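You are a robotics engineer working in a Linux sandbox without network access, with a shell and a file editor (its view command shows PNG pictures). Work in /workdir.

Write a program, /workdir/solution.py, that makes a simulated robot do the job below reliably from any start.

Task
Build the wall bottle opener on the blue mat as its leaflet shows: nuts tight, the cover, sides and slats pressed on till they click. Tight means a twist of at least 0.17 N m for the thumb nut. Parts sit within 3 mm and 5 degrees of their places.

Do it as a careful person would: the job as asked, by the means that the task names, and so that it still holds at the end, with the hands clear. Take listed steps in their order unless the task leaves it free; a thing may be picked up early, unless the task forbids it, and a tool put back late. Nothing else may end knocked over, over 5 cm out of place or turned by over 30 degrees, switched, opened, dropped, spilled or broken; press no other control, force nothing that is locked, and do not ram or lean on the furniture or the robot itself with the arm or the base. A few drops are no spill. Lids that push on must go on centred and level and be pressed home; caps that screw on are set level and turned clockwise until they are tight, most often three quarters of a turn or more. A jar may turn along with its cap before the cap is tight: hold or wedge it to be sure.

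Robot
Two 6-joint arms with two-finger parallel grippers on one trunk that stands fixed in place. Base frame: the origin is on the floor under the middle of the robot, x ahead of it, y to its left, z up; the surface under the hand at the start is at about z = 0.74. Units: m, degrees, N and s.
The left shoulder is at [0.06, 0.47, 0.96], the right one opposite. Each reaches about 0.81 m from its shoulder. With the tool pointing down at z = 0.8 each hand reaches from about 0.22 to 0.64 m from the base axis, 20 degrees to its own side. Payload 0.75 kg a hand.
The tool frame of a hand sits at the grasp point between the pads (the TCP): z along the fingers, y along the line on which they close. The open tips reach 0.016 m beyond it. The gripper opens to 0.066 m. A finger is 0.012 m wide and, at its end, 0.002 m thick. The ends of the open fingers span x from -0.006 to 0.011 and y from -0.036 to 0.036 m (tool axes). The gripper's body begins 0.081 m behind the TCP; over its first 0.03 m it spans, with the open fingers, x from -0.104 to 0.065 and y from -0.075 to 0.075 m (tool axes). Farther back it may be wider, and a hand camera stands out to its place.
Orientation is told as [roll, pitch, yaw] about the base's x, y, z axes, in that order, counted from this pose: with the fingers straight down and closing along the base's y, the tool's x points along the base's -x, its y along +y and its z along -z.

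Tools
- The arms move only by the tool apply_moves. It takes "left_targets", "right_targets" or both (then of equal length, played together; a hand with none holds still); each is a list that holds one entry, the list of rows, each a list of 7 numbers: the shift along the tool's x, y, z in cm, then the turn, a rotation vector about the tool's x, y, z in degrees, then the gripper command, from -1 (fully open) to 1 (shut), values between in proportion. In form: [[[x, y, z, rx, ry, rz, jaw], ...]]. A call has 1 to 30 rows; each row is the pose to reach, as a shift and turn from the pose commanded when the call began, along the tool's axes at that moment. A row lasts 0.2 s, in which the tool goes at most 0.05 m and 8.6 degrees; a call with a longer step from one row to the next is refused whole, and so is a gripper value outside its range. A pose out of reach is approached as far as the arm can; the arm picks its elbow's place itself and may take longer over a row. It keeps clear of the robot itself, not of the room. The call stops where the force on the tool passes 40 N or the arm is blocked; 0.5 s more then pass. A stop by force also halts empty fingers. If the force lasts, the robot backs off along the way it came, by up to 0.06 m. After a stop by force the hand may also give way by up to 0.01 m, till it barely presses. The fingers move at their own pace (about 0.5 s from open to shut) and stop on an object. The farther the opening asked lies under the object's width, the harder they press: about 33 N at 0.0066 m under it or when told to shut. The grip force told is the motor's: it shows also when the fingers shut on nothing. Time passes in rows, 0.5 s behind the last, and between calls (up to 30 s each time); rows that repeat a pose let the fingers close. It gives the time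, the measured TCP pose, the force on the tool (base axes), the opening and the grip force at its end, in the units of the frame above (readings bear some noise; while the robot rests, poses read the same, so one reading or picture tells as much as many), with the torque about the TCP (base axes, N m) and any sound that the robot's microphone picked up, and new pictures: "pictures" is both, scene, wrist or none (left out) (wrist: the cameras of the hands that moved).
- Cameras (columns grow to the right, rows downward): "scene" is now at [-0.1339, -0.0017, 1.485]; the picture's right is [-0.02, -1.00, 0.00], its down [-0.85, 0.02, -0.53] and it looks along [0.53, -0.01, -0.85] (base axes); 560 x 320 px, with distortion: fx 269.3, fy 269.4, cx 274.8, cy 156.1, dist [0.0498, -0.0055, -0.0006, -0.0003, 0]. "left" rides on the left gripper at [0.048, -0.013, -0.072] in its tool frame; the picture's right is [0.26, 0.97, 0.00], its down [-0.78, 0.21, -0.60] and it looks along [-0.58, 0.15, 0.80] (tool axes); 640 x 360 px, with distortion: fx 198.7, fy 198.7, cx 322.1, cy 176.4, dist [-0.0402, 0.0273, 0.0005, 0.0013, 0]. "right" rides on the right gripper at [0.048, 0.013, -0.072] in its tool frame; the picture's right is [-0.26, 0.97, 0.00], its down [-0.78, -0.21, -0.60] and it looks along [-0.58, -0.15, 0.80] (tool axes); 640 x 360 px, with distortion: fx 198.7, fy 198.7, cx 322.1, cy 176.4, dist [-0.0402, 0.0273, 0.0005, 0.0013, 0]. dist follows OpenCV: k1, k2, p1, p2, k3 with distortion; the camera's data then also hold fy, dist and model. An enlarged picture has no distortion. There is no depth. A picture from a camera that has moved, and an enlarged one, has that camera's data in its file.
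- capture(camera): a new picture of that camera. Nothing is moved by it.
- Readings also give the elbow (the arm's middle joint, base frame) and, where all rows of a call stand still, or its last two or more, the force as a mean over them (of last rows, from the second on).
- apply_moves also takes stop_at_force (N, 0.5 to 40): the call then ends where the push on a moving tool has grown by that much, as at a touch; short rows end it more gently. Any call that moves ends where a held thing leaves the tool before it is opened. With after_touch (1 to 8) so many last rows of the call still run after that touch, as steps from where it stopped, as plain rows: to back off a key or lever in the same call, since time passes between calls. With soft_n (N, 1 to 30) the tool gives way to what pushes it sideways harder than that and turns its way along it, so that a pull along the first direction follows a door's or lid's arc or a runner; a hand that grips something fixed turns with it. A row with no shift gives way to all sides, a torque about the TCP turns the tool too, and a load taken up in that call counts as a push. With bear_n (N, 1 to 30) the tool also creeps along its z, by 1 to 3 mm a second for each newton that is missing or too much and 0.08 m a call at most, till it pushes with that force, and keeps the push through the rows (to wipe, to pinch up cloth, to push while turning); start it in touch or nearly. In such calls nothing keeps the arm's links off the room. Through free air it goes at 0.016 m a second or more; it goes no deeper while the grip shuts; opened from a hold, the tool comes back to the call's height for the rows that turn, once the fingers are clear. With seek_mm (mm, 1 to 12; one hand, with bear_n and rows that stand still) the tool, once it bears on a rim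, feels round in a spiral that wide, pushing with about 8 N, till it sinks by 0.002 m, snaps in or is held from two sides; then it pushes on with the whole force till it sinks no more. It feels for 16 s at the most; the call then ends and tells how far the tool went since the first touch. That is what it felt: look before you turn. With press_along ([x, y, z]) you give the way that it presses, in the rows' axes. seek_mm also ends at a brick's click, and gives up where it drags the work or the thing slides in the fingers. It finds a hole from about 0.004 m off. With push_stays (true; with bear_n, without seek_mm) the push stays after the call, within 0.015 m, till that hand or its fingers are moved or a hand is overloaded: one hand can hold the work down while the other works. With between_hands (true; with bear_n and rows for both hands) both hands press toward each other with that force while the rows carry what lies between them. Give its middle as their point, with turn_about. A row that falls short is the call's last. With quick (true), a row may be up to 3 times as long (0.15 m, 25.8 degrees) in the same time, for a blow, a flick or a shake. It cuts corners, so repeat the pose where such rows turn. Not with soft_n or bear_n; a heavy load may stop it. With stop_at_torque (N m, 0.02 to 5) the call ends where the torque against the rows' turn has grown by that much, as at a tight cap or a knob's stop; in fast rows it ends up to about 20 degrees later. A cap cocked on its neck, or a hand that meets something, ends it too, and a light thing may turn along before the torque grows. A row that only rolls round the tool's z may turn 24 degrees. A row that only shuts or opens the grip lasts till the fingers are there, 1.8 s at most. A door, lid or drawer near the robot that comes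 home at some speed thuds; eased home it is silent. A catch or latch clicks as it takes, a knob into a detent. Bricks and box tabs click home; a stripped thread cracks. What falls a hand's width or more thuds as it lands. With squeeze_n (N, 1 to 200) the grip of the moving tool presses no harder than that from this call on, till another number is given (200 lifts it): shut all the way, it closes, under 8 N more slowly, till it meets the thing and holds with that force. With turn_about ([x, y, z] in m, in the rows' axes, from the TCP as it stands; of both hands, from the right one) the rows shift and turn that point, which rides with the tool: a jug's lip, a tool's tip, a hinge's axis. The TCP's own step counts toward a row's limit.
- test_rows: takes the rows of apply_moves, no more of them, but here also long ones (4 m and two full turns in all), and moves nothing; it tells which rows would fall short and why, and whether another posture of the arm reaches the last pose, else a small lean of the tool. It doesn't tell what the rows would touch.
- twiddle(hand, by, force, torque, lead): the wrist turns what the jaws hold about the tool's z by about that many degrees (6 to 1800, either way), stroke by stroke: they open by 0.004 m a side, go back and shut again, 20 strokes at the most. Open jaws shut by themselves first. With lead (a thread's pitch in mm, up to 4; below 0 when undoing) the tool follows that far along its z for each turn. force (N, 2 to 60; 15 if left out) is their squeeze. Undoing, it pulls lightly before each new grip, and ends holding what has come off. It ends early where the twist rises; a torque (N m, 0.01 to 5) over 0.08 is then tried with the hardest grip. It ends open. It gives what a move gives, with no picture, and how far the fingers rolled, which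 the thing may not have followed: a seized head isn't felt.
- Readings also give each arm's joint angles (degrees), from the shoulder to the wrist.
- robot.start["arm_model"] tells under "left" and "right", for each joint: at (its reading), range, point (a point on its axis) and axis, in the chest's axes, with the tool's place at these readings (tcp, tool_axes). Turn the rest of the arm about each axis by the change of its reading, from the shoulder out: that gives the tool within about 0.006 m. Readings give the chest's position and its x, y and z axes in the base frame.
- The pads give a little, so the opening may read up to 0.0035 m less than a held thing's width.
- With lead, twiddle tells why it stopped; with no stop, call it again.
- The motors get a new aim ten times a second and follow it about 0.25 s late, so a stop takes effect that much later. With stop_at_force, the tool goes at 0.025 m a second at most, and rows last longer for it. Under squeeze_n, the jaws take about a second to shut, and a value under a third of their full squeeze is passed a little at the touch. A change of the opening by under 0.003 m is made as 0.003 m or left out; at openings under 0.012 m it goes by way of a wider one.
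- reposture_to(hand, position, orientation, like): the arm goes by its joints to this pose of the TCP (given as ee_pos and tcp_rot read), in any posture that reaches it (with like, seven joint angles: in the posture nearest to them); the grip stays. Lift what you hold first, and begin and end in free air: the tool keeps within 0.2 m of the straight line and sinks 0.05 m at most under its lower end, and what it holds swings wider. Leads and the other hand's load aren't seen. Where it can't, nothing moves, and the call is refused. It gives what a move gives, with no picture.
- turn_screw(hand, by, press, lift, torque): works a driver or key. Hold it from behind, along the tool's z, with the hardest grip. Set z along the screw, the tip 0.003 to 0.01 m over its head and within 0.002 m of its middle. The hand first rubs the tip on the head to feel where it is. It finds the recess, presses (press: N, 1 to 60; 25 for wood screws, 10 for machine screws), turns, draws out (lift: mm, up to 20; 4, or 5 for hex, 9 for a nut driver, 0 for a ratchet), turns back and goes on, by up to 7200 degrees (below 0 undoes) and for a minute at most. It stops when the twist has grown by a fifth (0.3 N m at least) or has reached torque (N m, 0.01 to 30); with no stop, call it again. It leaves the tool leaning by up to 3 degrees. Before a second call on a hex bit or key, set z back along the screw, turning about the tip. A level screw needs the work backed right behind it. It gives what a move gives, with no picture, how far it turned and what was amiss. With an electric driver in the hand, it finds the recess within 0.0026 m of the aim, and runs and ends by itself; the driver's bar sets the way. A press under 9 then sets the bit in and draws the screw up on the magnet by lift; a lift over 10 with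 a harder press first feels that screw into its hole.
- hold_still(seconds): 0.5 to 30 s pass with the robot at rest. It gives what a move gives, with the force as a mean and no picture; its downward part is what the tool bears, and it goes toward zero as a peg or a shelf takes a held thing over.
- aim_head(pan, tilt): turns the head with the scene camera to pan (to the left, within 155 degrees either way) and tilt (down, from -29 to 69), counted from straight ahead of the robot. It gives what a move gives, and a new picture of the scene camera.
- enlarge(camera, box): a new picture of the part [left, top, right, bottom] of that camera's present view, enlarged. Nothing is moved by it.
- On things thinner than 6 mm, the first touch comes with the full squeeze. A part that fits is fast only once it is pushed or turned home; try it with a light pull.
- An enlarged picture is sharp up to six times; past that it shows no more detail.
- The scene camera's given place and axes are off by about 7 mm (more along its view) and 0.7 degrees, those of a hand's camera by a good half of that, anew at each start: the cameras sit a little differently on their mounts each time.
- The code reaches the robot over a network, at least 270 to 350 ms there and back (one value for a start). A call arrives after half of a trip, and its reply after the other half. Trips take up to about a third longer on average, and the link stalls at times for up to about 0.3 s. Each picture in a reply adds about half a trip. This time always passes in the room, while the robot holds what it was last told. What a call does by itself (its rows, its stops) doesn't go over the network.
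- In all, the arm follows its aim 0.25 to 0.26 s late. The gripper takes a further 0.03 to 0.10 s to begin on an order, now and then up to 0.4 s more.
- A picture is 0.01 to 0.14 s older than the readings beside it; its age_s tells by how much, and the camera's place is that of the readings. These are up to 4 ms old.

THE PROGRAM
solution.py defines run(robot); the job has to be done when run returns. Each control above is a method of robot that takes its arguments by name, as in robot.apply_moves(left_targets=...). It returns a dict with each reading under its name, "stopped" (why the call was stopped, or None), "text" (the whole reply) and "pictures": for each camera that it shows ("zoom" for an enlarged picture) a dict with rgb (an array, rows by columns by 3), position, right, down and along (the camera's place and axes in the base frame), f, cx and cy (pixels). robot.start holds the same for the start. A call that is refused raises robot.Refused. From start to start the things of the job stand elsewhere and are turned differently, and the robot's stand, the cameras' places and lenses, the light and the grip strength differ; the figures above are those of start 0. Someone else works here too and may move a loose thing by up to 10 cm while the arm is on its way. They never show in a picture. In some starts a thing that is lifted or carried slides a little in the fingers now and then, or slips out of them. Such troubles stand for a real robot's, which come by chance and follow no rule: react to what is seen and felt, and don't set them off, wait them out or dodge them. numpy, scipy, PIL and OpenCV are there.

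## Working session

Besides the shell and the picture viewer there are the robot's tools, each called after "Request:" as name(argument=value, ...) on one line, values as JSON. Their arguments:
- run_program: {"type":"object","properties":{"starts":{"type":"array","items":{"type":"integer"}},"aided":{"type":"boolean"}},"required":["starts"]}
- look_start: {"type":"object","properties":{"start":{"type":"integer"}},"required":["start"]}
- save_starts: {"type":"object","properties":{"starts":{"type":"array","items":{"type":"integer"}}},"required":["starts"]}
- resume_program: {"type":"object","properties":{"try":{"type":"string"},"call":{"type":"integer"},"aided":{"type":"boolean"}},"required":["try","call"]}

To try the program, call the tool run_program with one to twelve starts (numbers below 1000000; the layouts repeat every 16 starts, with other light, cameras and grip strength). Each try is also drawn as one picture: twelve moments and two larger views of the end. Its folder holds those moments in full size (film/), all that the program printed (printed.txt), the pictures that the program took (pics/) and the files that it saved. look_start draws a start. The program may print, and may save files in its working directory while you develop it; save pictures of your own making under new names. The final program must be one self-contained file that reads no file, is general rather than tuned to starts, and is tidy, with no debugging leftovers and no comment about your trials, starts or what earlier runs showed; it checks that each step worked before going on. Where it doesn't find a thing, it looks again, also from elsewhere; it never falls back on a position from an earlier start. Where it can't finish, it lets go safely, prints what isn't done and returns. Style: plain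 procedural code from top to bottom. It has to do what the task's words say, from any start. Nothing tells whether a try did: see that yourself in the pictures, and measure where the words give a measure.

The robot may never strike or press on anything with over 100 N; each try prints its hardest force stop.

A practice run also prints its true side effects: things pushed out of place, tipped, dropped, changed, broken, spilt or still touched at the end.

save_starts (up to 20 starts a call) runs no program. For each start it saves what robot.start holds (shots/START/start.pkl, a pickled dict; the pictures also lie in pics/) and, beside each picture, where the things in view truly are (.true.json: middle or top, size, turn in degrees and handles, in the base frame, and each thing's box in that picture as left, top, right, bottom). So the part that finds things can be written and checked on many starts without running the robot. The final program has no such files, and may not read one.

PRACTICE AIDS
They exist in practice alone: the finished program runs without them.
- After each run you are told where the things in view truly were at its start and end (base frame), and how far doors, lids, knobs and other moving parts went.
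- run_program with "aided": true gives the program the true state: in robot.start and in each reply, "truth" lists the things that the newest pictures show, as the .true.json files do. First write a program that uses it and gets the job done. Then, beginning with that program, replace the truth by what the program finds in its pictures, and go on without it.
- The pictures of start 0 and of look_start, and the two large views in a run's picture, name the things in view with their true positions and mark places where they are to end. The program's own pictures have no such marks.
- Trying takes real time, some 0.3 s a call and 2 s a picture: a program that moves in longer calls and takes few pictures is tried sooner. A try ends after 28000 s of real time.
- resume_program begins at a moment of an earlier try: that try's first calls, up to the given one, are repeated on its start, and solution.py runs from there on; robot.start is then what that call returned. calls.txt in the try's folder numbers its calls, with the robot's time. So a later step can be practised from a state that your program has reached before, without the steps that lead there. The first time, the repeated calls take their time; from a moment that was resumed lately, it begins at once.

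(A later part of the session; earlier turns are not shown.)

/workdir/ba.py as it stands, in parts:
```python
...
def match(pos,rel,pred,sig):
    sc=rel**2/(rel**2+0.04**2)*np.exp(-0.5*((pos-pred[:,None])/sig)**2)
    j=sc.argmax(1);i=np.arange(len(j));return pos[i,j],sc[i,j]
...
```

```bash
cd /workdir; cat > rep.py <<'E'
import sys,re
f,hand,a,b=sys.argv[1],sys.argv[2],int(sys.argv[3]),int(sys.argv[4])
cur=None
for l in open(f+'/replies.txt'):
    l=l.rstrip()
    m=re.match(r'#(\d+) (.*)',l)
    if m:
        cur=int(m.group(1))
        if a<=cur<=b: print('\n'+l[:70],end=' | ')
    elif cur and a<=cur<=b:
        k=l.split(':')[0]
        if k in (hand+'_ee_pos',hand+'_tcp_rot',hand+'_wrist_force',hand+'_finger_gap',hand+'_finger_force') or k.startswith(('stopped','heard','Stopped')): print(l.replace(hand+'_',''),end=' ')
print()
E
python3 rep.py runs/044_start128 left 36 92 | cut -c1-220; python3 rep.py runs/044_start128 left 185 212 | cut -c1-220; sed -n 330,545p src/g_skills.py; cat src/h_run.py
```

```text
#36 capture {'camera': 'right'} | 
#37 apply_moves {} | ee_pos: [0.25, 0.4192, 1.0523] tcp_rot: [-0.2, -0.9, -0.1] wrist_force: [1.0, -0.8, -0.1] finger_gap: 0.0659 finger_force: 0.0 
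#38 apply_moves {} | ee_pos: [0.3221, 0.1973, 0.8161] tcp_rot: [-0.1, -14.2, -88.9] wrist_force: [-1.1, 0.9, 2.5] finger_gap: 0.0659 finger_force: 0.0 
#39 capture {'camera': 'left'} | 
#40 enlarge {'camera': 'left', 'box': [167, 0, 519, 198]} | 
#41 apply_moves {} | ee_pos: [0.3184, 0.1986, 0.791] tcp_rot: [-0.9, -13.8, -89.5] wrist_force: [-2.8, 1.7, 2.9] finger_gap: 0.0659 finger_force: 0.1 
#42 apply_moves {} | ee_pos: [0.3201, 0.1969, 0.7795] tcp_rot: [-0.6, -14.1, -89.6] wrist_force: [-4.8, 3.7, 4.4] finger_gap: 0.0659 finger_force: 0.1 
#43 apply_moves {} | ee_pos: [0.3205, 0.1966, 0.7797] tcp_rot: [-0.5, -14.2, -89.7] wrist_force: [-4.1, 5.1, 1.7] finger_gap: 0.0 finger_force: 25.7 
#44 apply_moves {} | ee_pos: [0.3202, 0.1969, 0.7796] tcp_rot: [-0.7, -14.0, -89.8] wrist_force: [-1.1, 1.8, 0.2] finger_gap: 0.0659 finger_force: 0.0 
#45 apply_moves {} | ee_pos: [0.3226, 0.1954, 0.8174] tcp_rot: [-0.4, -14.3, -89.5] wrist_force: [0.4, -0.1, -6.0] finger_gap: 0.0659 finger_force: 0.0 
#46 apply_moves {} | ee_pos: [0.2486, 0.4203, 1.0494] tcp_rot: [-0.3, -0.3, -0.4] wrist_force: [-0.8, -0.1, -2.6] finger_gap: 0.0659 finger_force: 0.0 
#47 capture {'camera': 'scene'} | 
#48 enlarge {'camera': 'scene', 'box': [164, 122, 304, 202]} | 
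#49 enlarge {'camera': 'scene', 'box': [164, 147, 304, 227]} | 
#50 enlarge {'camera': 'scene', 'box': [217, 122, 357, 202]} | 
#51 enlarge {'camera': 'scene', 'box': [217, 147, 357, 227]} | 
#52 apply_moves {} | ee_pos: [0.3411, 0.2331, 0.8993] tcp_rot: [5.2, -11.0, 69.0] wrist_force: [-5.8, 6.1, 1.1] finger_gap: 0.0659 finger_force: 0.1 
#53 apply_moves {} | ee_pos: [0.3197, 0.1678, 0.8168] tcp_rot: [-1.5, -15.6, 91.5] wrist_force: [-4.1, 7.2, 1.5] finger_gap: 0.0659 finger_force: 0.0 
#54 capture {'camera': 'left'} | 
#55 enlarge {'camera': 'left', 'box': [167, 0, 519, 198]} | 
#56 apply_moves {} | ee_pos: [0.3215, 0.1661, 0.7921] tcp_rot: [-1.5, -15.8, 91.5] wrist_force: [-5.0, 7.4, 3.0] finger_gap: 0.0659 finger_force: 0.1 
#57 apply_moves {} | ee_pos: [0.3213, 0.1662, 0.7811] tcp_rot: [-1.6, -15.6, 91.6] wrist_force: [1.4, -1.1, 3.1] finger_gap: 0.0659 finger_force: 0.1 
#58 apply_moves {} | ee_pos: [0.3217, 0.1671, 0.7809] tcp_rot: [-1.8, -15.9, 91.6] wrist_force: [-0.1, -2.3, 6.2] finger_gap: 0.0 finger_force: 25.0 
#59 apply_moves {} | ee_pos: [0.3217, 0.167, 0.7811] tcp_rot: [-1.7, -15.8, 91.7] wrist_force: [-0.8, 0.8, 0.2] finger_gap: 0.0658 finger_force: 0.2 
#60 apply_moves {} | ee_pos: [0.3215, 0.1658, 0.817] tcp_rot: [-1.5, -15.8, 91.8] wrist_force: [0.8, -0.8, -6.1] finger_gap: 0.0658 finger_force: 0.0 
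#61 apply_moves {} | ee_pos: [0.3006, 0.3706, 1.0222] tcp_rot: [3.9, -0.3, 24.2] wrist_force: [6.0, -3.8, 1.8] finger_gap: 0.0658 finger_force: 0.1 
#62 apply_moves {} | ee_pos: [0.2498, 0.4204, 1.0523] tcp_rot: [-0.3, -0.8, 0.2] wrist_force: [2.4, -0.7, 1.0] finger_gap: 0.0658 finger_force: 0.1 
#63 capture {'camera': 'scene'} | 
#64 enlarge {'camera': 'scene', 'box': [164, 122, 304, 202]} | 
#65 enlarge {'camera': 'scene', 'box': [164, 147, 304, 227]} | 
#66 enlarge {'camera': 'scene', 'box': [217, 122, 357, 202]} | 
#67 enlarge {'camera': 'scene', 'box': [217, 147, 357, 227]} | 
#68 apply_moves {} | ee_pos: [0.3367, 0.2052, 0.8178] tcp_rot: [0.2, -9.4, -84.2] wrist_force: [-0.9, 2.0, 2.9] finger_gap: 0.0658 finger_force: 0.1 
#69 capture {'camera': 'left'} | 
#70 enlarge {'camera': 'left', 'box': [156, 0, 508, 198]} | 
#71 apply_moves {} | ee_pos: [0.3342, 0.205, 0.7916] tcp_rot: [-0.2, -8.9, -84.2] wrist_force: [0.7, -0.3, 3.3] finger_gap: 0.0658 finger_force: 0.0 
#72 apply_moves {} | ee_pos: [0.3336, 0.2053, 0.7802] tcp_rot: [-0.2, -8.9, -84.5] wrist_force: [0.6, -0.7, 4.1] finger_gap: 0.0658 finger_force: 0.1 
#73 apply_moves {} | ee_pos: [0.3329, 0.2056, 0.7794] tcp_rot: [-0.3, -8.8, -84.7] wrist_force: [-0.2, 0.8, 4.6] finger_gap: 0.0 finger_force: 22.6 
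#74 apply_moves {} | ee_pos: [0.3326, 0.2058, 0.7795] tcp_rot: [-0.5, -8.7, -84.8] wrist_force: [-0.7, 1.6, -0.4] finger_gap: 0.0658 finger_force: 0.1 
#75 apply_moves {} | ee_pos: [0.3358, 0.2032, 0.8174] tcp_rot: [-0.1, -9.0, -84.6] wrist_force: [0.9, -0.4, -5.9] finger_gap: 0.0658 finger_force: 0.0 
#76 apply_moves {} | ee_pos: [0.2487, 0.4206, 1.0524] tcp_rot: [0.0, -0.2, -0.1] wrist_force: [0.0, -1.2, -2.7] finger_gap: 0.0658 finger_force: 0.1 
#77 capture {'camera': 'scene'} | 
#78 enlarge {'camera': 'scene', 'box': [164, 122, 304, 202]} | 
#79 enlarge {'camera': 'scene', 'box': [164, 147, 304, 227]} | 
#80 enlarge {'camera': 'scene', 'box': [217, 122, 357, 202]} | 
#81 enlarge {'camera': 'scene', 'box': [217, 147, 357, 227]} | 
#82 apply_moves {} | ee_pos: [0.3341, 0.2039, 0.8169] tcp_rot: [-0.1, -4.1, -83.5] wrist_force: [-3.4, 2.7, 1.5] finger_gap: 0.0658 finger_force: 0.0 
#83 capture {'camera': 'left'} | 
#84 enlarge {'camera': 'left', 'box': [158, 0, 510, 198]} | 
#85 apply_moves {} | ee_pos: [0.3358, 0.2034, 0.7921] tcp_rot: [0.5, -3.8, -84.5] wrist_force: [-4.3, 5.1, 2.6] finger_gap: 0.0658 finger_force: 0.1 
#86 apply_moves {} | ee_pos: [0.3344, 0.2024, 0.7811] tcp_rot: [0.3, -3.9, -84.6] wrist_force: [0.7, 0.0, 3.8] finger_gap: 0.0658 finger_force: 0.0 
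#87 apply_moves {} | ee_pos: [0.3344, 0.2024, 0.7806] tcp_rot: [0.3, -3.9, -84.6] wrist_force: [1.3, -0.6, 2.5] finger_gap: 0.0 finger_force: 22.9 
#88 apply_moves {} | ee_pos: [0.3331, 0.2022, 0.7801] tcp_rot: [0.1, -4.0, -84.3] wrist_force: [-1.7, 1.7, 2.8] finger_gap: 0.0659 finger_force: 0.1 
#89 apply_moves {} | ee_pos: [0.3368, 0.201, 0.8185] tcp_rot: [0.5, -4.0, -84.2] wrist_force: [0.3, -0.7, -6.1] finger_gap: 0.0659 finger_force: 0.0 
#90 apply_moves {} | ee_pos: [0.2493, 0.4187, 1.0516] tcp_rot: [-0.2, -0.9, -0.2] wrist_force: [3.3, -1.6, 1.4] finger_gap: 0.0659 finger_force: 0.0 
#91 capture {'camera': 'scene'} | 
#92 enlarge {'camera': 'scene', 'box': [164, 122, 304, 202]} | 

#185 apply_moves {} | ee_pos: [0.3978, 0.1943, 0.8176] tcp_rot: [0.2, -14.6, -88.6] wrist_force: [-0.6, -0.3, 2.2] finger_gap: 0.0557 finger_force: 0.1 
#186 capture {'camera': 'left'} | 
#187 enlarge {'camera': 'left', 'box': [158, 0, 510, 198]} | 
#188 apply_moves {} | ee_pos: [0.392, 0.1954, 0.7884] tcp_rot: [-0.8, -14.1, -88.4] wrist_force: [-0.4, 0.1, 3.0] finger_gap: 0.0557 finger_force: 0.0 
#189 apply_moves {} | ee_pos: [0.3956, 0.1942, 0.7797] tcp_rot: [-0.2, -14.4, -88.5] wrist_force: [-4.4, 2.8, 4.0] finger_gap: 0.0557 finger_force: 0.1 
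#190 apply_moves {} | ee_pos: [0.4004, 0.1931, 0.7843] tcp_rot: [0.5, -14.9, -88.7] wrist_force: [-3.5, 2.9, 8.9] finger_gap: 0.0 finger_force: 25.8 
#191 apply_moves {} | ee_pos: [0.4009, 0.193, 0.7844] tcp_rot: [0.7, -15.0, -88.9] wrist_force: [0.2, 1.2, -0.4] finger_gap: 0.0562 finger_force: 0.0 
#192 apply_moves {} | ee_pos: [0.3967, 0.1953, 0.8136] tcp_rot: [-0.1, -14.2, -88.6] wrist_force: [2.5, -0.5, -6.5] finger_gap: 0.0562 finger_force: 0.0 
#193 apply_moves {} | ee_pos: [0.2625, 0.4105, 1.0483] tcp_rot: [-1.6, -1.8, -6.0] wrist_force: [4.9, -2.4, 3.1] finger_gap: 0.0562 finger_force: 0.1 
#194 apply_moves {} | ee_pos: [0.249, 0.4198, 1.0527] tcp_rot: [-0.3, -0.7, -0.1] wrist_force: [4.1, 0.3, 1.0] finger_gap: 0.0562 finger_force: 0.1 
#195 capture {'camera': 'scene'} | 
#196 enlarge {'camera': 'scene', 'box': [164, 122, 304, 202]} | 
#197 enlarge {'camera': 'scene', 'box': [164, 147, 304, 227]} | 
#198 enlarge {'camera': 'scene', 'box': [217, 122, 357, 202]} | 
#199 enlarge {'camera': 'scene', 'box': [217, 147, 357, 227]} | 
#200 apply_moves {} | ee_pos: [0.4011, 0.193, 0.8105] tcp_rot: [-1.0, -19.1, -86.1] wrist_force: [-6.2, 4.1, 1.5] finger_gap: 0.0562 finger_force: 0.2 
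#201 apply_moves {} | ee_pos: [0.4008, 0.193, 0.8101] tcp_rot: [-1.2, -19.0, -86.2] wrist_force: [-1.3, 1.7, -1.9] finger_gap: 0.0562 finger_force: 0.1 
#202 capture {'camera': 'left'} | 
#203 enlarge {'camera': 'left', 'box': [169, 0, 521, 198]} | 
#204 apply_moves {} | ee_pos: [0.4017, 0.1918, 0.787] tcp_rot: [-1.2, -18.6, -86.3] wrist_force: [-6.9, 4.1, 3.5] finger_gap: 0.0562 finger_force: 0.1 
#205 apply_moves {} | ee_pos: [0.3994, 0.193, 0.7745] tcp_rot: [-1.2, -18.7, -86.3] wrist_force: [0.6, -0.8, 3.9] finger_gap: 0.0562 finger_force: 0.0 
#206 apply_moves {} | ee_pos: [0.4009, 0.192, 0.7892] tcp_rot: [-1.0, -18.8, -86.7] wrist_force: [-0.8, -0.8, -6.7] finger_gap: 0.0562 finger_force: 0.0 
#207 apply_moves {} | ee_pos: [0.399, 0.193, 0.7755] tcp_rot: [-1.0, -18.9, -86.7] wrist_force: [0.9, -0.1, 4.2] finger_gap: 0.0562 finger_force: 0.1 
#208 apply_moves {} | ee_pos: [0.4, 0.1945, 0.7746] tcp_rot: [-1.1, -18.9, -86.5] wrist_force: [-0.9, 1.8, 3.7] finger_gap: 0.0 finger_force: 18.1 
#209 apply_moves {} | ee_pos: [0.3992, 0.1939, 0.7748] tcp_rot: [-1.2, -18.9, -86.5] wrist_force: [-1.7, 1.3, 5.3] finger_gap: 0.0558 finger_force: 0.1 
#210 apply_moves {} | ee_pos: [0.4005, 0.1918, 0.8118] tcp_rot: [-1.0, -18.7, -86.7] wrist_force: [0.8, 0.2, -6.2] finger_gap: 0.0558 finger_force: 0.1 
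#211 apply_moves {} | ee_pos: [0.2477, 0.4213, 1.0522] tcp_rot: [0.0, -0.6, 0.3] wrist_force: [4.7, -1.1, 1.8] finger_gap: 0.0558 finger_force: 0.0 
#212 apply_moves {} | ee_pos: [0.2479, 0.4206, 1.0515] tcp_rot: [0.0, -0.3, 0.4] wrist_force: [-4.5, 1.0, -4.4] finger_gap: 0.0558 finger_force: 0.1 
    return True


def feel_for(job, arm, spots, point=np.zeros(3), tilt=np.eye(3)):
    """Leads a point of the held part over these spots of its mouth, in light touch, till it sinks in."""
    part = arm['held']
    entry, trim = ENTRY[part['kind']], np.zeros(2)

    def with_point_at(spot, height):
        return held_at(job, part, pose(tilt, np.r_[spot, height] + point - tilt @ point))
    move(arm, with_point_at(spots[0], entry + 0.007))
    if not seen_well(job, arm):
        return False
    move(arm, with_point_at(spots[0], entry), 0.002)
    job['board']['stirred'] = True
    for count, spot in enumerate(spots):
        for _ in range(3):
            bear(arm, with_point_at(spot + trim, entry), TOUCH, 3)
            place = carry(held_offset(job, arm), point) - point
            if place[2] < entry - 0.0025:
                return True
            miss = spot - place[:2]
            if size(miss) < 0.0008:
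                break
            trim = np.clip(trim + np.clip(0.7 * miss, -0.0012, 0.0012), -0.004, 0.004)
        if count > 1 and place[2] < entry - 0.0017:
            return True
    return False


def catch_thread(job, arm):
    """Turns the held nut back and then clockwise under a light push, as far as the arm has room, so that its thread takes."""
    turns = np.arange(-10, 11) * 6 * DEG
    grips = held_at(job, arm['held'], flat(0, 0, THREAD + 0.001, turns))
    barred = turns[reach_costs(arm, grips) + room_costs(arm, grips, STROKE_OPENING, things(job)) > 7]
    last, first = max(barred[barred < 0], default=-np.inf), min(barred[barred > 0], default=np.inf)
    arc = grips[(turns > last) & (turns < min(first, max(last, turns[0]) + 64 * DEG))]
    for grip in [*arc[-1:], *arc[::-2], arc[0]]:
        bear(arm, grip, TOUCH, 4)


def lower_onto(job, arm):
    """Puts the held part over its studs, ring or pegs and lowers it. Returns whether it went in."""
    part = arm['held']
    turns = np.arange(12) * 1.15
    spots = np.vstack([(0, 0), np.linspace(0.0012, 0.003, 12)[:, None] * np.column_stack([np.cos(turns), np.sin(turns)])])
    if not feel_for(job, arm, spots):
        return False
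    drop, height = DROP.get(part['kind'], 0), held_offset(job, arm)[2, 3]
    if part['kind'] == 'nut':
        bear(arm, held_at(job, part, flat(0, 0, THREAD + 0.001)), TOUCH)
    else:
        for level in np.append(np.arange(height, drop + 0.005, -0.006), min(height, drop + 0.003)):
            bear(arm, held_at(job, part, flat(0, 0, level)), 2.5)
    if part['kind'] in CLICKING:
        ease(arm)
    sunk = ENTRY['nut'] - 0.003 if part['kind'] == 'nut' else min(drop + 0.005, ENTRY[part['kind']] - 0.0015)
    return (look(job, arm) is not None or sits_well(part)) and held_offset(job, arm)[2, 3] < sunk


def hook_into(job, arm):
    """Puts one end of the held panel into its groove, draws it up to the groove's end and levels it.

    Returns whether both ends went in.
    """
    part = arm['held']
    end = 1 if carry(invert(part['grip']), TIP)[0] > 0 else -1
    corners = np.outer((end, -end), (HALF_TONGUE[part['kind']], 0, 0))
    spots = np.array([(-3 * end, y * outward(part)) for y in (2, 0.8, 0, -0.8, -1.5, 0, 1.5, 2.5, 0, -2.5)]) * MM
    if not feel_for(job, arm, spots, corners[0], about(1, 4.5 * DEG * end)):
        return False
    for _ in range(3):
        if not seen_well(job, arm):
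            return False
        low, high = carry(held_offset(job, arm), corners) - corners
        if max(low[2], high[2]) < ENTRY[part['kind']] - 0.0015:
            bear(arm, held_at(job, part, flat(0, 0, max(low[2], 0.002))), TOUCH - 1)
            return True
        if low[2] > ENTRY[part['kind']] - 0.0015:
            return False
        job['board']['stirred'] = True
        slope = np.arcsin((high[2] - low[2]) / size(corners[0] * 2))
        for share in (1, 1, 0.6, 0.2, -0.3):
            tilt = about(1, share * slope * end)
            spot = np.array([0.0025 * end, 0, ENTRY[part['kind']] - 0.003])
            bear(arm, held_at(job, part, pose(tilt, spot + corners[0] - tilt @ corners[0])), TOUCH - 1, 3)
    return False


def push_down(arm, goal, forces=(8, 13, 18, 23, 28, 32)):
    """Pushes down ever harder till something clicks, and eases off."""
    for force in forces:
        if arm['clicked'] or bear(arm, goal, force, 5)['stopped']:
            break
    ease(arm)


def press_on(job, part, top):
    """Presses a part home with the shut fingertips. Returns the arm that did; or None."""
    point = np.array(top) * MM + UP * 0.009
    plan = plan_touch(job, carry(part['pose'], point))
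    if plan is None:
        return None
    arm, goal = plan
    touch = invert(part['pose']) @ goal
    if not travel(job, arm, raised(goal, HOVER)):
        return None
    look(job, arm)
    arm.update(opening=0, clicked=False)
    move(arm, raised(part['pose'] @ touch, 0.01))
    move(arm, part['pose'] @ touch, 0.002)
    push_down(arm, raised(part['pose'] @ touch, -0.005), *[] if part['kind'] in CLICKING else [(3, 7)])
    move(arm, raised(part['pose'] @ touch, HOVER))
    set_opening(arm, STROKE_OPENING)
    return arm


def screw_stroke(arm, grips):
    """Turns a nut through these poses of the fingers, and goes back open; over the nut if they have lost it.

    Returns whether it was held, and whether the twist ended the stroke.
    """
    width, path = GRASPS['nut'][2] * MM, joints_for(arm, grips)
    if size(difference(grip_pose(arm), grips[0])[:2]) > 0.004:
        move(arm, raised(grip_pose(arm), max(0, grips[0][2, 3] + CLEAR_OF_NUT - grip_pose(arm)[2, 3])))
        move(arm, raised(grips[0], CLEAR_OF_NUT))
    move(arm, grips[0])
    set_opening(arm, 0)
    arm['target'] = arm['joints']
    stopped = holds(arm, width) and 'torque' in str(follow(arm, path[1:], free=False, stop_at_torque=TIGHTENING)['stopped'])
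    held = holds(arm, width)
    set_opening(arm, STROKE_OPENING)
    if not held:
        move(arm, raised(grip_pose(arm), CLEAR_OF_NUT))
        path = joints_for(arm, raised(grips, CLEAR_OF_NUT))
    back = path[np.abs(path - arm['joints']).sum(1).argmin()::-2]
    follow(arm, np.vstack([back[1:], path[0]]), quick=True)
    return held, stopped and held


def screw_tight(job, nut):
    """Turns a nut down its stud, till the twist has ended two strokes or the fingers have long been sliding
    round it. Returns whether it got so far and the nut is seen down."""
    stroke = plan_stroke(job, nut)
    if stroke is None:
        return False
    arm, turns, lean = stroke
    arm['opening'] = STROKE_OPENING
    if not travel(job, arm, raised(hand_pose(nut_centre(job, nut), turns[0], lean), HOVER)):
        return False
    height, down, stops, misses, turned_down = height_over_place(job, arm, nut, THREAD), False, 0, 0, 0
    for count in range(1, int(4500 * DEG / np.ptp(turns))):
        centre = nut_centre(job, nut) - UP * (0.0015 if down else 0)
        held, stopped = screw_stroke(arm, hand_pose(centre, turns, lean))
        if stopped or not held or count % 3 == 0:
            height = height_over_place(job, arm, nut, THREAD)
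        down = height is not None and height < 0.0015
        stops, misses = stops + (stopped and down), misses + (not held or stopped and not down)
        turned_down += np.ptp(turns) * (held and down)
        tight = stops == 2 or turned_down > 1000 * DEG
        job['log']('stroke', count, held, stopped, height)
        if tight or misses == 4:
            break
    move(arm, raised(grip_pose(arm), HOVER))
    return tight and in_place(job, arm, nut)


def height_over_place(job, arm, part, lift=0.0):
    """Looks how far the highest end of a part that was let go stands over its place; None if it isn't seen there."""
    place = job['board']['pose'] @ part['place']
    part.update(state='set', lift=lift, pose=raised(place, lift / 2))
    job['board']['stirred'] = True
    seen = look(job, arm, part) is not None
    place, corners = job['board']['pose'] @ part['place'], part['shape']['corners']
    off, part['pose'] = carry(part['pose'], corners) - carry(place, corners), place
    job['log']('over place', off.max(0) * 1e3, off.min(0) * 1e3)
    return off[:, 2].max() if seen else None


def in_place(job, arm, part, lift=0.0):
    """Looks, if need be from farther up too, whether a part sits at its place or up to the lift over it."""
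    height = height_over_place(job, arm, part, lift + 0.002)
    if height is None and joint_margin(joints_for(arm, raised(grip_pose(arm), 0.025))) > 0:
        move(arm, raised(grip_pose(arm), 0.025))
        height = height_over_place(job, arm, part, lift + 0.002)
    return height is not None and height < 0.0023 + lift


def fit_part(job, arm):
    """Fits the held part. Returns whether it has clicked home or is seen at its place afterwards."""
    part = arm['held']
    kind = part['kind']
    for _ in range(3):
        if not approach(job, arm):
            return False
        if hook_into(job, arm) if kind in SLOTTED else lower_onto(job, arm):
            break
        ease(arm)
        move(arm, raised(grip_pose(arm), 0.02))
    else:
        return False
    if kind == 'nut':
        catch_thread(job, arm)
    push_down(arm, raised(grip_pose(arm), -0.003), *[] if kind in CLICKING else [()])
    let_go(arm)
    if kind == 'nut':
        return in_place(job, arm, part, THREAD + 0.002)
    for top in TOPS[kind] * 2:
        seen = in_place(job, arm, part)
        if arm['clicked'] if kind in CLICKING else seen:
            return True
        arm = press_on(job, part, top) or arm
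    return seen or in_place(job, arm, part)


# ---------------------------------------------------------------- the job

# The leaflet's steps: the part, and its place on the board (mm and degrees).
STEPS = [(kind, flat(u * MM, v * MM, z * MM, yaw * DEG)) for kind, u, v, z, yaw in (
    ('plinth', -90, 0, 20, 0), ('opener', -90, 0, 30, 0), ('nut', -135, 0, 35, 0), ('nut', -45, 0, 35, 0),
    ('slug', 16, 0, 20, 0), ('cover', 16, 0, 20, 0), ('bottom', 147.15, 0, 12, 90),
    ('side', 108, 43, 10.6, 0), ('side', 108, -43, 10.6, 0), ('slat', 137, 0, 62.6, 0), ('slat', 79, 0, 62.6, 0))]


def do_step(job, kind, place):
    """Brings a part of this kind to its place, making up for what goes wrong. Returns whether that step is done."""
    job['failures'] = 0
    for _ in range(40):
        plan = plan_step(job, kind, place)
        job['log']('PLAN', kind, plan and (plan['move'], plan['arm']['hand'], round(float(plan['cost']), 1), round(-np.arcsin(plan['grasp'][2, 0]) / DEG), np.round(carry(plan['grasp'], TIP) * 1e3)))
        arm, part, worked = None, None, False
        if plan is None:
            useless = [body for body in job['parts'] if body['kind'] == kind and body['state'] == 'loose']
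            job['sought in vain'] = [(kind, middle_of(body)) for body in useless] * 2
        elif plan['move'] == 'slide':
            worked = slide_board(job, plan)
        else:
            arm, part = plan['arm'], plan['part']
            part['place'] = invert(job['board']['pose']) @ plan['goal']
            if pick_up(job, plan):
                worked = put_down(job, arm, plan['goal']) if plan['move'] == 'rest' else fit_part(job, arm)
            if worked and plan['move'] == 'fit':
                return kind != 'nut' or any(screw_tight(job, part) for _ in range(2))
        if not worked and not (plan and 'outdated' in plan):
            job['log']('FAILED', kind)
            job['failures'] += 1 if plan else 3
            known = arm is not None and arm['held'] is not None and free_hand(job, arm)
            if job['failures'] > 17:
                break
            survey(job, None if known else part)
    return False


def centre_board(job):
    """Slides the board back to the mat's middle as far as it has left that."""
    for _ in range(4):
        plan = plan_centring(job)
        if plan is None:
            return
        if not slide_board(job, plan):
            survey(job)


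def steps_for(job):
    """The leaflet's steps, with the side that is farther from the robot before the other."""
    steps = list(STEPS)
    steps[7:9] = sorted(steps[7:9], key=lambda step: -(job['board']['pose'] @ step[1])[0, 3])
    return steps


def make_job(robot):
    return {'robot': robot, 'arms': [make_arm(robot, hand) for hand in HANDS], 'scene fix': np.eye(4), 'parts': [],
            'sought in vain': [], 'blocked rests': [], 'failures': 0}


def run(robot):
    job = make_job(robot)
    left = list(STEPS)
    try:
        if not get_ready(job):
            print('Nothing is done: the board and the mat were not found.')
            return
        left = steps_for(job)
        while left and do_step(job, *left[0]):
            left.pop(0)
            if len(left) in (3, 0):
                centre_board(job)
    except robot.Refused as refusal:
        print('The robot refused a call:', refusal)
    try:
        for arm in job['arms']:
            if arm['held'] is not None:
                free_hand(job, arm)
            go_home(job, arm)
    except robot.Refused as refusal:
        print('The hands could not be taken clear:', refusal)
    print('Not done: ' + ', '.join(kind for kind, _ in left) if left else 'The bottle opener is built.')
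```

```bash
cd /workdir; cat src/f_look.py; sed -n 1,80p exp.py
```

```text
# ---------------------------------------------------------------- looking

# The least match of a good fit, in all and in its weakest direction.
GOOD_MATCH, ALL_ROUND = 0.5, 0.38
# The doubt about the tilt of a part that may have fallen, and of one that was seen or put down since.
UNCHECKED, CHECKED = 3 * DEG, 0.5 * DEG


def enlarged(robot, camera, box):
    return picture_of(robot.enlarge(camera=camera, box=[int(round(side)) for side in box])['pictures']['zoom'])


def overview(job, area):
    """A sharp picture of the scene camera that shows these points."""
    robot = job['robot']
    wide = picture_of(robot.capture(camera='scene')['pictures']['scene'])
    limit = np.array(wide['image'].shape[1::-1])
    pixels = np.clip(project(wide, area)[0], 0, limit)
    tile = limit // 4
    low, high = np.minimum(pixels.min(0), limit - tile), np.maximum(pixels.max(0) - tile, 0)
    counts = np.ceil(np.maximum(high - low, 0) / (tile - 4)).astype(int) + 1
    starts = itertools.product(*[np.linspace(a, b, count).round() for a, b, count in zip(low, high, counts)])
    picture = joined([enlarged(robot, 'scene', (*start, *(start + tile))) for start in starts])
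    picture['pose'] = job['scene fix'] @ picture['pose']
    return picture


def hand_pictures(arm, points=None):
    """A picture of the hand's camera, and an enlarged one round the points, at their likely true poses."""
    robot, hand = arm['robot'], arm['hand']
    pictures = [picture_of(robot.capture(camera=hand)['pictures'][hand])]
    age_errors(arm)

    def correct(picture):
        arm['joints'] = joints_at(hand, picture['pose'] @ invert(arm['mount']))
        picture['pose'] = true_tool(arm, arm['joints'], arm['error']) @ arm['mount']
    correct(pictures[0])
    if points is not None:
        limit = np.array(pictures[0]['image'].shape[1::-1])
        pixels = project(pictures[0], points)[0]
        span = limit * np.clip(((np.ptp(pixels, axis=0) + 24) / limit).max(), 0.25, 0.55)
        start = np.clip((pixels.min(0) + pixels.max(0) - span) / 2, 0, limit - span)
        pictures.append(enlarged(robot, hand, (*start, *(start + span))))
        correct(pictures[1])
    return pictures


def fingers_of(arm):
    return {'kind': 'fingers', 'shape': finger_shape(arm['gap'] + 0.002 * (arm['held'] is not None)), 'pose': grip_pose(arm)}


def measure_fingers(arm):
    """Finds where the fingers truly are before the hand's camera."""
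    twists = spread(0.005, 0.005, 0.004, 0.004)
    for opening in (0.034, 0.014):
        set_opening(arm, opening)
        pictures = hand_pictures(arm, carry(grip_pose(arm), np.array([(-0.01, -0.03, 0.02), (0.015, 0.03, -0.025)])))
        for picture in pictures:
            picture['pose'] = arm['mount']
        fingers = dict(fingers_of(arm), pose=arm['fingers'])
        group = mover([fingers], twists, arm['mount'][:3, 3])
        rough_fit(pictures[0], [fingers], [], group)
        fine_fit(pictures[:1], [fingers], [], [group])
        fine_fit(pictures, [fingers], [], [group])
        arm['fingers'], twists = fingers['pose'], twists @ np.linalg.cholesky(group['doubt']) * 2
    set_opening(arm, FULL_OPENING)


def grip_doubt(arm, scale):
    """How a part can sit askew between the fingers: mostly along their faces."""
    axes = grip_pose(arm)[:3, :3]
    sizes = np.array([scale, 0.3 * MM, scale, 0.7 * DEG, scale / MM * 1.5 * DEG, 0.7 * DEG])
    return np.kron(np.eye(2), axes) * sizes


def sits_well(body):
    return body['seen'] < 25 or body['match'] > GOOD_MATCH


def rating(body):
    return body['match'] * body['seen'] / (body['seen'] + 20) - 0.5 * (body['weakest'] < ALL_ROUND)


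def fit_afresh(pictures, body, screens, starts, twists, pivot, least=-np.inf):
    """Moves a body to the best of its fits from several starts, each a pose and a deduction from its rating."""
    for frame, deduction in starts:
        trial = dict(body, pose=frame)
        group = mover([trial], twists, pivot)
        rough_fit(pictures[0], [trial], screens, group, False)
        fine_fit(pictures[:1], [trial], screens, [group])
        fine_fit(pictures, [trial], screens, [group], FINER)
        if rating(trial) - deduction > least:
            least = rating(trial) - deduction
            body.update(trial)


def fit_grip(pictures, arm, fingers, screens):
    """Finds the held part anew, however it has turned or slid between the fingers."""
    part, tip, closing = arm['held'], carry(fingers['pose'], TIP), fingers['pose'][:3, 1]
    sideways = np.cross(closing, UP)
    twists = [np.r_[0, 0, 0, closing * angle] for angle in range(-24, 25, 8)]
    twists += [np.r_[-UP * sink, closing * angle] for angle in (-10, 0, 10) for sink in (5, 10, 15)]
    twists += [np.r_[sideways * slide, 0, 0, 0] for slide in (-12, -6, 6, 12)]
    twists += [np.r_[0, 0, 0, sideways * angle] for angle in (-26, -13, 13, 26) if part['kind'] in ROUND]
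    starts = [(twisted(part['pose'], twist * np.repeat((MM, DEG), 3), tip), 0.003 * size(twist)) for twist in twists]
    fit_afresh(pictures, part, screens, starts, grip_doubt(arm, 0.003), tip)


def fit_fallen(pictures, part, screens):
    """Finds a round part anew near its place, however it is tipped. A nut on its head looks much like one that stands."""
    kind, middle, starts = part['kind'], middle_of(part), []
    spot = (*middle[:2], resting_height(screens, kind, middle[None])[0])
    deductions = {0: 0.02, 90: 0.08, **{'nut': {60: 0.08, 180: -0.06}, 'cover': {180: 0.08}, 'slug': {}}[kind]}
    for tipped in range(0, 91 if kind == 'slug' else 181, 30):
        yaws = yaw_of(part['pose']) + np.linspace(0, 2 * np.pi, 1 + int(14 * np.sin(tipped * DEG)), endpoint=False)
        starts += [(flat(*spot, yaw) @ lying(kind, tipped), deductions.get(tipped, 0.16)) for yaw in yaws]
    fit_afresh(pictures, part, screens, starts, spread(0.005, 0.002, 6 * DEG, 8 * DEG), middle, rating(part))


def convincing(body):
    """Whether a fit shows the body beyond doubt. The edges of a part that may have fallen have to match all round."""
    if body.get('state') == 'loose' and (body['kind'] in ROUND or body['askew'] == UNCHECKED):
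        return body['seen'] >= 80 and sits_well(body) and body['weakest'] > (0.66 if body['kind'] == 'plinth' else ALL_ROUND)
    return body['seen'] >= 25 and sits_well(body)


def fit_view(job, arm, pictures, fingers, still, target, leeway, first):
    """Fits the camera, the board, the loose things and the held part to the pictures of a hand's camera.

    A rough search comes first: for the camera by all that stands still, for the board apart from that, or for neither.
    """
    wide, held, screens = pictures[0], arm['held'], [fingers, job['surroundings']]
    carried, built = [] if held is None else [held], assembly(job)
    loose = [body for body in still if body.get('state') == 'loose']
    camera = tool_mover(arm, [*pictures, fingers, *carried], 0.2 * (leeway - 1))
    stir = 0.003 * leeway if job['board']['stirred'] else 0.0008 * leeway ** 1.5
    groups = [camera, mover(built, spread(stir, 0.0002, 0.05 * DEG, 6 * stir))]
    if first == 'together':
        rough_fit(wide, still, screens + carried, camera)
    if first == 'apart':
        rough_fit(wide, [job['bench'], *loose], screens + carried + built, camera)
        rough_fit(wide, built, screens + carried + loose, groups[1])
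    for body in loose:
        if body is target:
            doubt = spread(0.003, 0.0005 + body['askew'] * body['shape']['radius'], body['askew'], 1.5 * DEG)
            groups.append(mover([body], leeway * doubt, middle_of(body)))
            rough_fit(wide, [body], screens + [other for other in still if other is not body], groups[-1])
        else:
            groups.append(mover([body], spread(0.0015, 0.0004, 0, 0.7 * DEG)))
    if target is not None and target.get('state') == 'set':
        groups.append(mover([target], spread(0.0004, target['lift'] / 2 + 0.001, DEG, 0.3 * DEG), middle_of(target)))
        if target['lift']:
            rough_fit(wide, [target], screens + [other for other in still if other is not target], groups[-1])
    for body in carried:
        if leeway > 1 and first == 'together':
            fit_grip(pictures, arm, fingers, screens)
        groups.append(mover([body], grip_doubt(arm, 0.002), carry(fingers['pose'], TIP)))
        rough_fit(wide, [body], screens, groups[-1])
    fine_fit(pictures[:1], still + carried, screens, groups)
    return fine_fit(pictures, still + carried, screens, groups, FINER)[0], camera


def look(job, arm, target=None, close=True):
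    """Takes pictures with the hand's camera and brings all that is known up to them.

    What doesn't fit stays as it was. Returns the wide picture if the board, the held part and the
    target all fit; else None.
    """
    held = arm['held']
    if held is not None:
        held['pose'] = grip_pose(arm) @ held['grip']
    wanted = [body for body in (held, target) if body is not None]
    points = carry(wanted[0]['pose'], wanted[0]['shape']['corners']) if wanted and close else None
    if close and held is not None:
        points = np.vstack([points, points - UP * 0.02])
    pictures = hand_pictures(arm, points)
    wide, fingers = pictures[0], fingers_of(arm)
    if held is not None:
        held['pose'] = fingers['pose'] @ held['grip']
    still = [body for body in things(job, job['surroundings'])
             if body['shape']['radius'] > 0.1 or in_frame(wide, *project(wide, middle_of(body)), -40)]
    members = [*pictures, fingers, *things(job), *wanted]
    for body in members:
        body.update(seen=0, match=0, weakest=0)
    before, fits = [dict(body) for body in members], []
    for leeway, first in ((1, 'together'), (1, 'neither'), (1, 'apart'), (3, 'together'), (3, 'apart')):
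        match, camera = fit_view(job, arm, pictures, fingers, still, target, leeway, first)
        sound = match > GOOD_MATCH and (sits_well(job['board']) or match > 0.65 and job['board']['match'] > 0.3)
        good = sound and all(map(convincing, wanted))
        moved = camera['twists'] @ camera['moved']
        fits.append((good, sound, match - 0.01 * leeway - 3 * size(moved[:3]), camera, [dict(body) for body in members]))
        for body, old in zip(members, before):
            body['pose'] = old['pose']
        enough = 0.72 if size(moved[3:]) < 1.5 * DEG else 0.82
        if good and sits_well(job['board']) and match > enough and all(body['match'] > 0.7 for body in wanted):
            break
    _, sound, _, camera, fitted = max(fits, key=lambda fit: fit[:3])
    for body, new in zip(members, fitted):
        body.update(seen=new['seen'], match=new['match'], weakest=new['weakest'])
    job['debug'] = (pictures, [body for body in things(job, job['surroundings'])], fitted, members, max(fits, key=lambda fit: fit[:3])[2], camera, len(fits), None)
    if not sound:
        return None
    learn_errors(arm, camera)
    for body, new in zip(members, fitted):
        if 'image' in body or body.get('state') != 'loose' and body is not held or sits_well(body):
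            body['pose'] = new['pose']
    if target is not None and target.get('state') == 'loose' and target['kind'] in ROUND:
        if target['askew'] == UNCHECKED or target['match'] < 0.7:
            fit_fallen(pictures, target, [fingers, *things(job, target)])
    job['board']['stirred'] &= job['board']['seen'] < 25
    if held is not None and sits_well(held):
        held['grip'] = invert(fingers['pose']) @ held['pose']
    return wide if all(map(convincing, wanted)) else None
"""development harness: logs, truth comparison, overlays, checkpoints"""
import sys,os; sys.path.insert(0,'/workdir')
import main
from main import *
from dbg import draw
from col import NAMES
import pickle,time,json,functools
cv2.setNumThreads(1)
np.set_printoptions(precision=1,suppress=True,linewidth=200)
ST={'truth':None,'n':0,'calls':0,'depth':0,'keep':0}
U=np.r_[[1e3]*3,[57.3]*3]
def tbodies(tr): return [{'kind':NAMES[t['name']],'c':np.array(t['centre']),'yaw':t['yaw'],'tilt':t['tilt']} for t in tr if t['name'] in NAMES]
def log(*a):
    with np.printoptions(precision=2):print(' '*ST['depth']+'#%d'%ST['calls'],*a,file=ST['f'],flush=True)
class Wrap:
    def __init__(s,r): s.r=r;s.start=r.start;s.Refused=r.Refused;s.log=open('replies.txt','w');ST['f']=open('log.txt','w')
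    def __getattr__(s,n):
        f=getattr(s.r,n)
        def g(**k):
            r=f(**k);ST['calls']+=1
            if 'clock' in r:ST['last']=r
            if r.get('truth'):ST['truth']=r['truth']
            if 'clock' in r:ST['all']=[]
            ST['all']=ST.get('all',[])+list(r.get('truth') or [])
            if r.get('heard') or r.get('stopped') or any('reach' in x for x in r):log('!!',r.get('heard'),r.get('stopped'),[x for x in r if 'reach' in x])
            s.log.write('#%d %s %s\n%s\n'%(ST['calls'],n,{a:b for a,b in k.items() if 'targets' not in a},r['text'].split('truth')[0][:1500]));s.log.flush()
            return r
        return g
def rel(job,body):
    T=tbodies(ST['truth'] or []);b=[t for t in T if t['kind']=='board'];c=[t for t in T if t['kind']==body['kind']]
    if not b or not c:return ''
    Bt=flat(*b[0]['c'][:2],TABLE+.002,b[0]['yaw']*DEG);Be=job['board']['pose']
    e=carry(invert(Be),middle_of(body));t=min(c,key=lambda t:size(carry(invert(Bt),t['c'])-e));tt=carry(invert(Bt),t['c'])
    return 'true %s err %s tilt %.0f/%.0f'%(np.round(tt*1e3),(e-tt)*1e3,np.degrees(np.arccos(np.clip(body["pose"][2,2],-1,1))),t['tilt'])
_look=main.look
def look(job,arm,target=None,close=True):
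    r=_look(job,arm,target,close);pics,bodies,fitted,members,match,cam,n,good=job.pop('debug');ST['n']+=1
    F=[b for b in fitted if 'image' in b];S=[b for b in fitted if b.get('kind') in('fingers','surroundings')];B=[b for b in fitted if 'shape' in b and b['kind'] not in('fingers','surroundings')]
    cv2.imwrite('L%03d.jpg'%ST['n'],np.hstack([cv2.resize(draw(p,B,S),(640,360)) for p in F]))
    b=arm['held'] or target
    if ST['keep']:pickle.dump(dict(pics=[dict({k:p[k] for k in('pose','focal','centre','lens')},image=cv2.imencode('.png',p['image'].round().astype(np.uint8))[1]) for p in F],bodies=[{k:x.get(k) for k in('kind','pose','state')} for x in B],fingers=(S[0]['pose'],arm['gap']+.002*(arm['held'] is not None)),truth=ST['truth'],target=[i for i,x in enumerate(B) if b and x['kind']==b['kind'] and size(x['pose'][:3,3]-b['pose'][:3,3])<.002][:1]),open('L%03d.pkl'%ST['n'],'wb'))
    o='' if b is None else '%s %.2f/%d w%.2f %s'%(b['kind'],b['match'],b['seen'],b['weakest'],rel(job,b))
    if arm['held'] is not None and 'place' in b:
        d=difference(np.eye(4),held_offset(job,arm))*U
        if size(d[:3])<60:o+=' at %s'%np.round(d,1)
    log('L%d'%ST['n'],'ok' if r is not None else 'BAD','x%d m%.2f brd %.2f/%d cam %.1f/%.1f'%(n,match,job['board']['match'],job['board']['seen'],*[size(x) for x in((cam['twists']@cam['moved'])*U).reshape(2,3)]),o)
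    return r
main.look=look
def traced(name):
    f=getattr(main,name)
    def g(*a,**k):
        log(name,*[x for x in a if isinstance(x,str)]);ST['depth']+=1;r=f(*a,**k);ST['depth']-=1
        if r is False:log(name,'FALSE')
        return r
    setattr(main,name,g)
for n in'take_hold put_down slide_board catch_thread lower_onto hook_into push_down screw_tight survey press_on free_hand centre_board'.split():
    if hasattr(main,n):traced(n)
_bear=main.bear
def bear(arm,goal,force,*a,**k):
    r=_bear(arm,goal,force,*a,**k);job=ST['job'];p=arm['held']
    d=difference(np.eye(4),held_offset(job,arm)) if p is not None and 'place' in p else difference(goal,grip_pose(arm))
    log('  bear',force,np.round(d*U,1),r[arm['hand']+'_wrist_force']);return r
main.bear=bear
_follow=main.follow
def follow(arm,path,free=True,**k):
    q=arm['joints'];pl=arm['play'].copy();r=_follow(arm,path,free,**k)
    if free and not r['stopped']:
        with open('moves.pkl','ab') as f:pickle.dump(dict(n=ST['calls'],hand=arm['hand'],q0=q,path=np.array(path),q=arm['joints'],aim=joints_at(arm['hand'],arm['aim']),play=pl,held=arm['held'] and arm['held']['kind'],F=r[arm['hand']+'_wrist_force']),f)
    return r
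main.follow=follow
def save(job,name):
    j={k:v for k,v in job.items() if k not in('robot','debug','log')};j['arms']=[dict(a,robot=None) for a in job['arms']];pickle.dump(j,open(name,'wb'))
def load(robot,name):
    j=pickle.load(open(name,'rb'));j['robot']=robot;j['log']=log;j.setdefault('blocked rests',[]);ST['job']=j
    for a in j['arms']:a['robot']=robot
    for b in things(j)+j['parts']:
        if b['kind'] in SHAPES:b['shape']=SHAPES[b['kind']]
    j['surroundings']['shape']=SURROUNDINGS
    return j
def new_job(robot):
```

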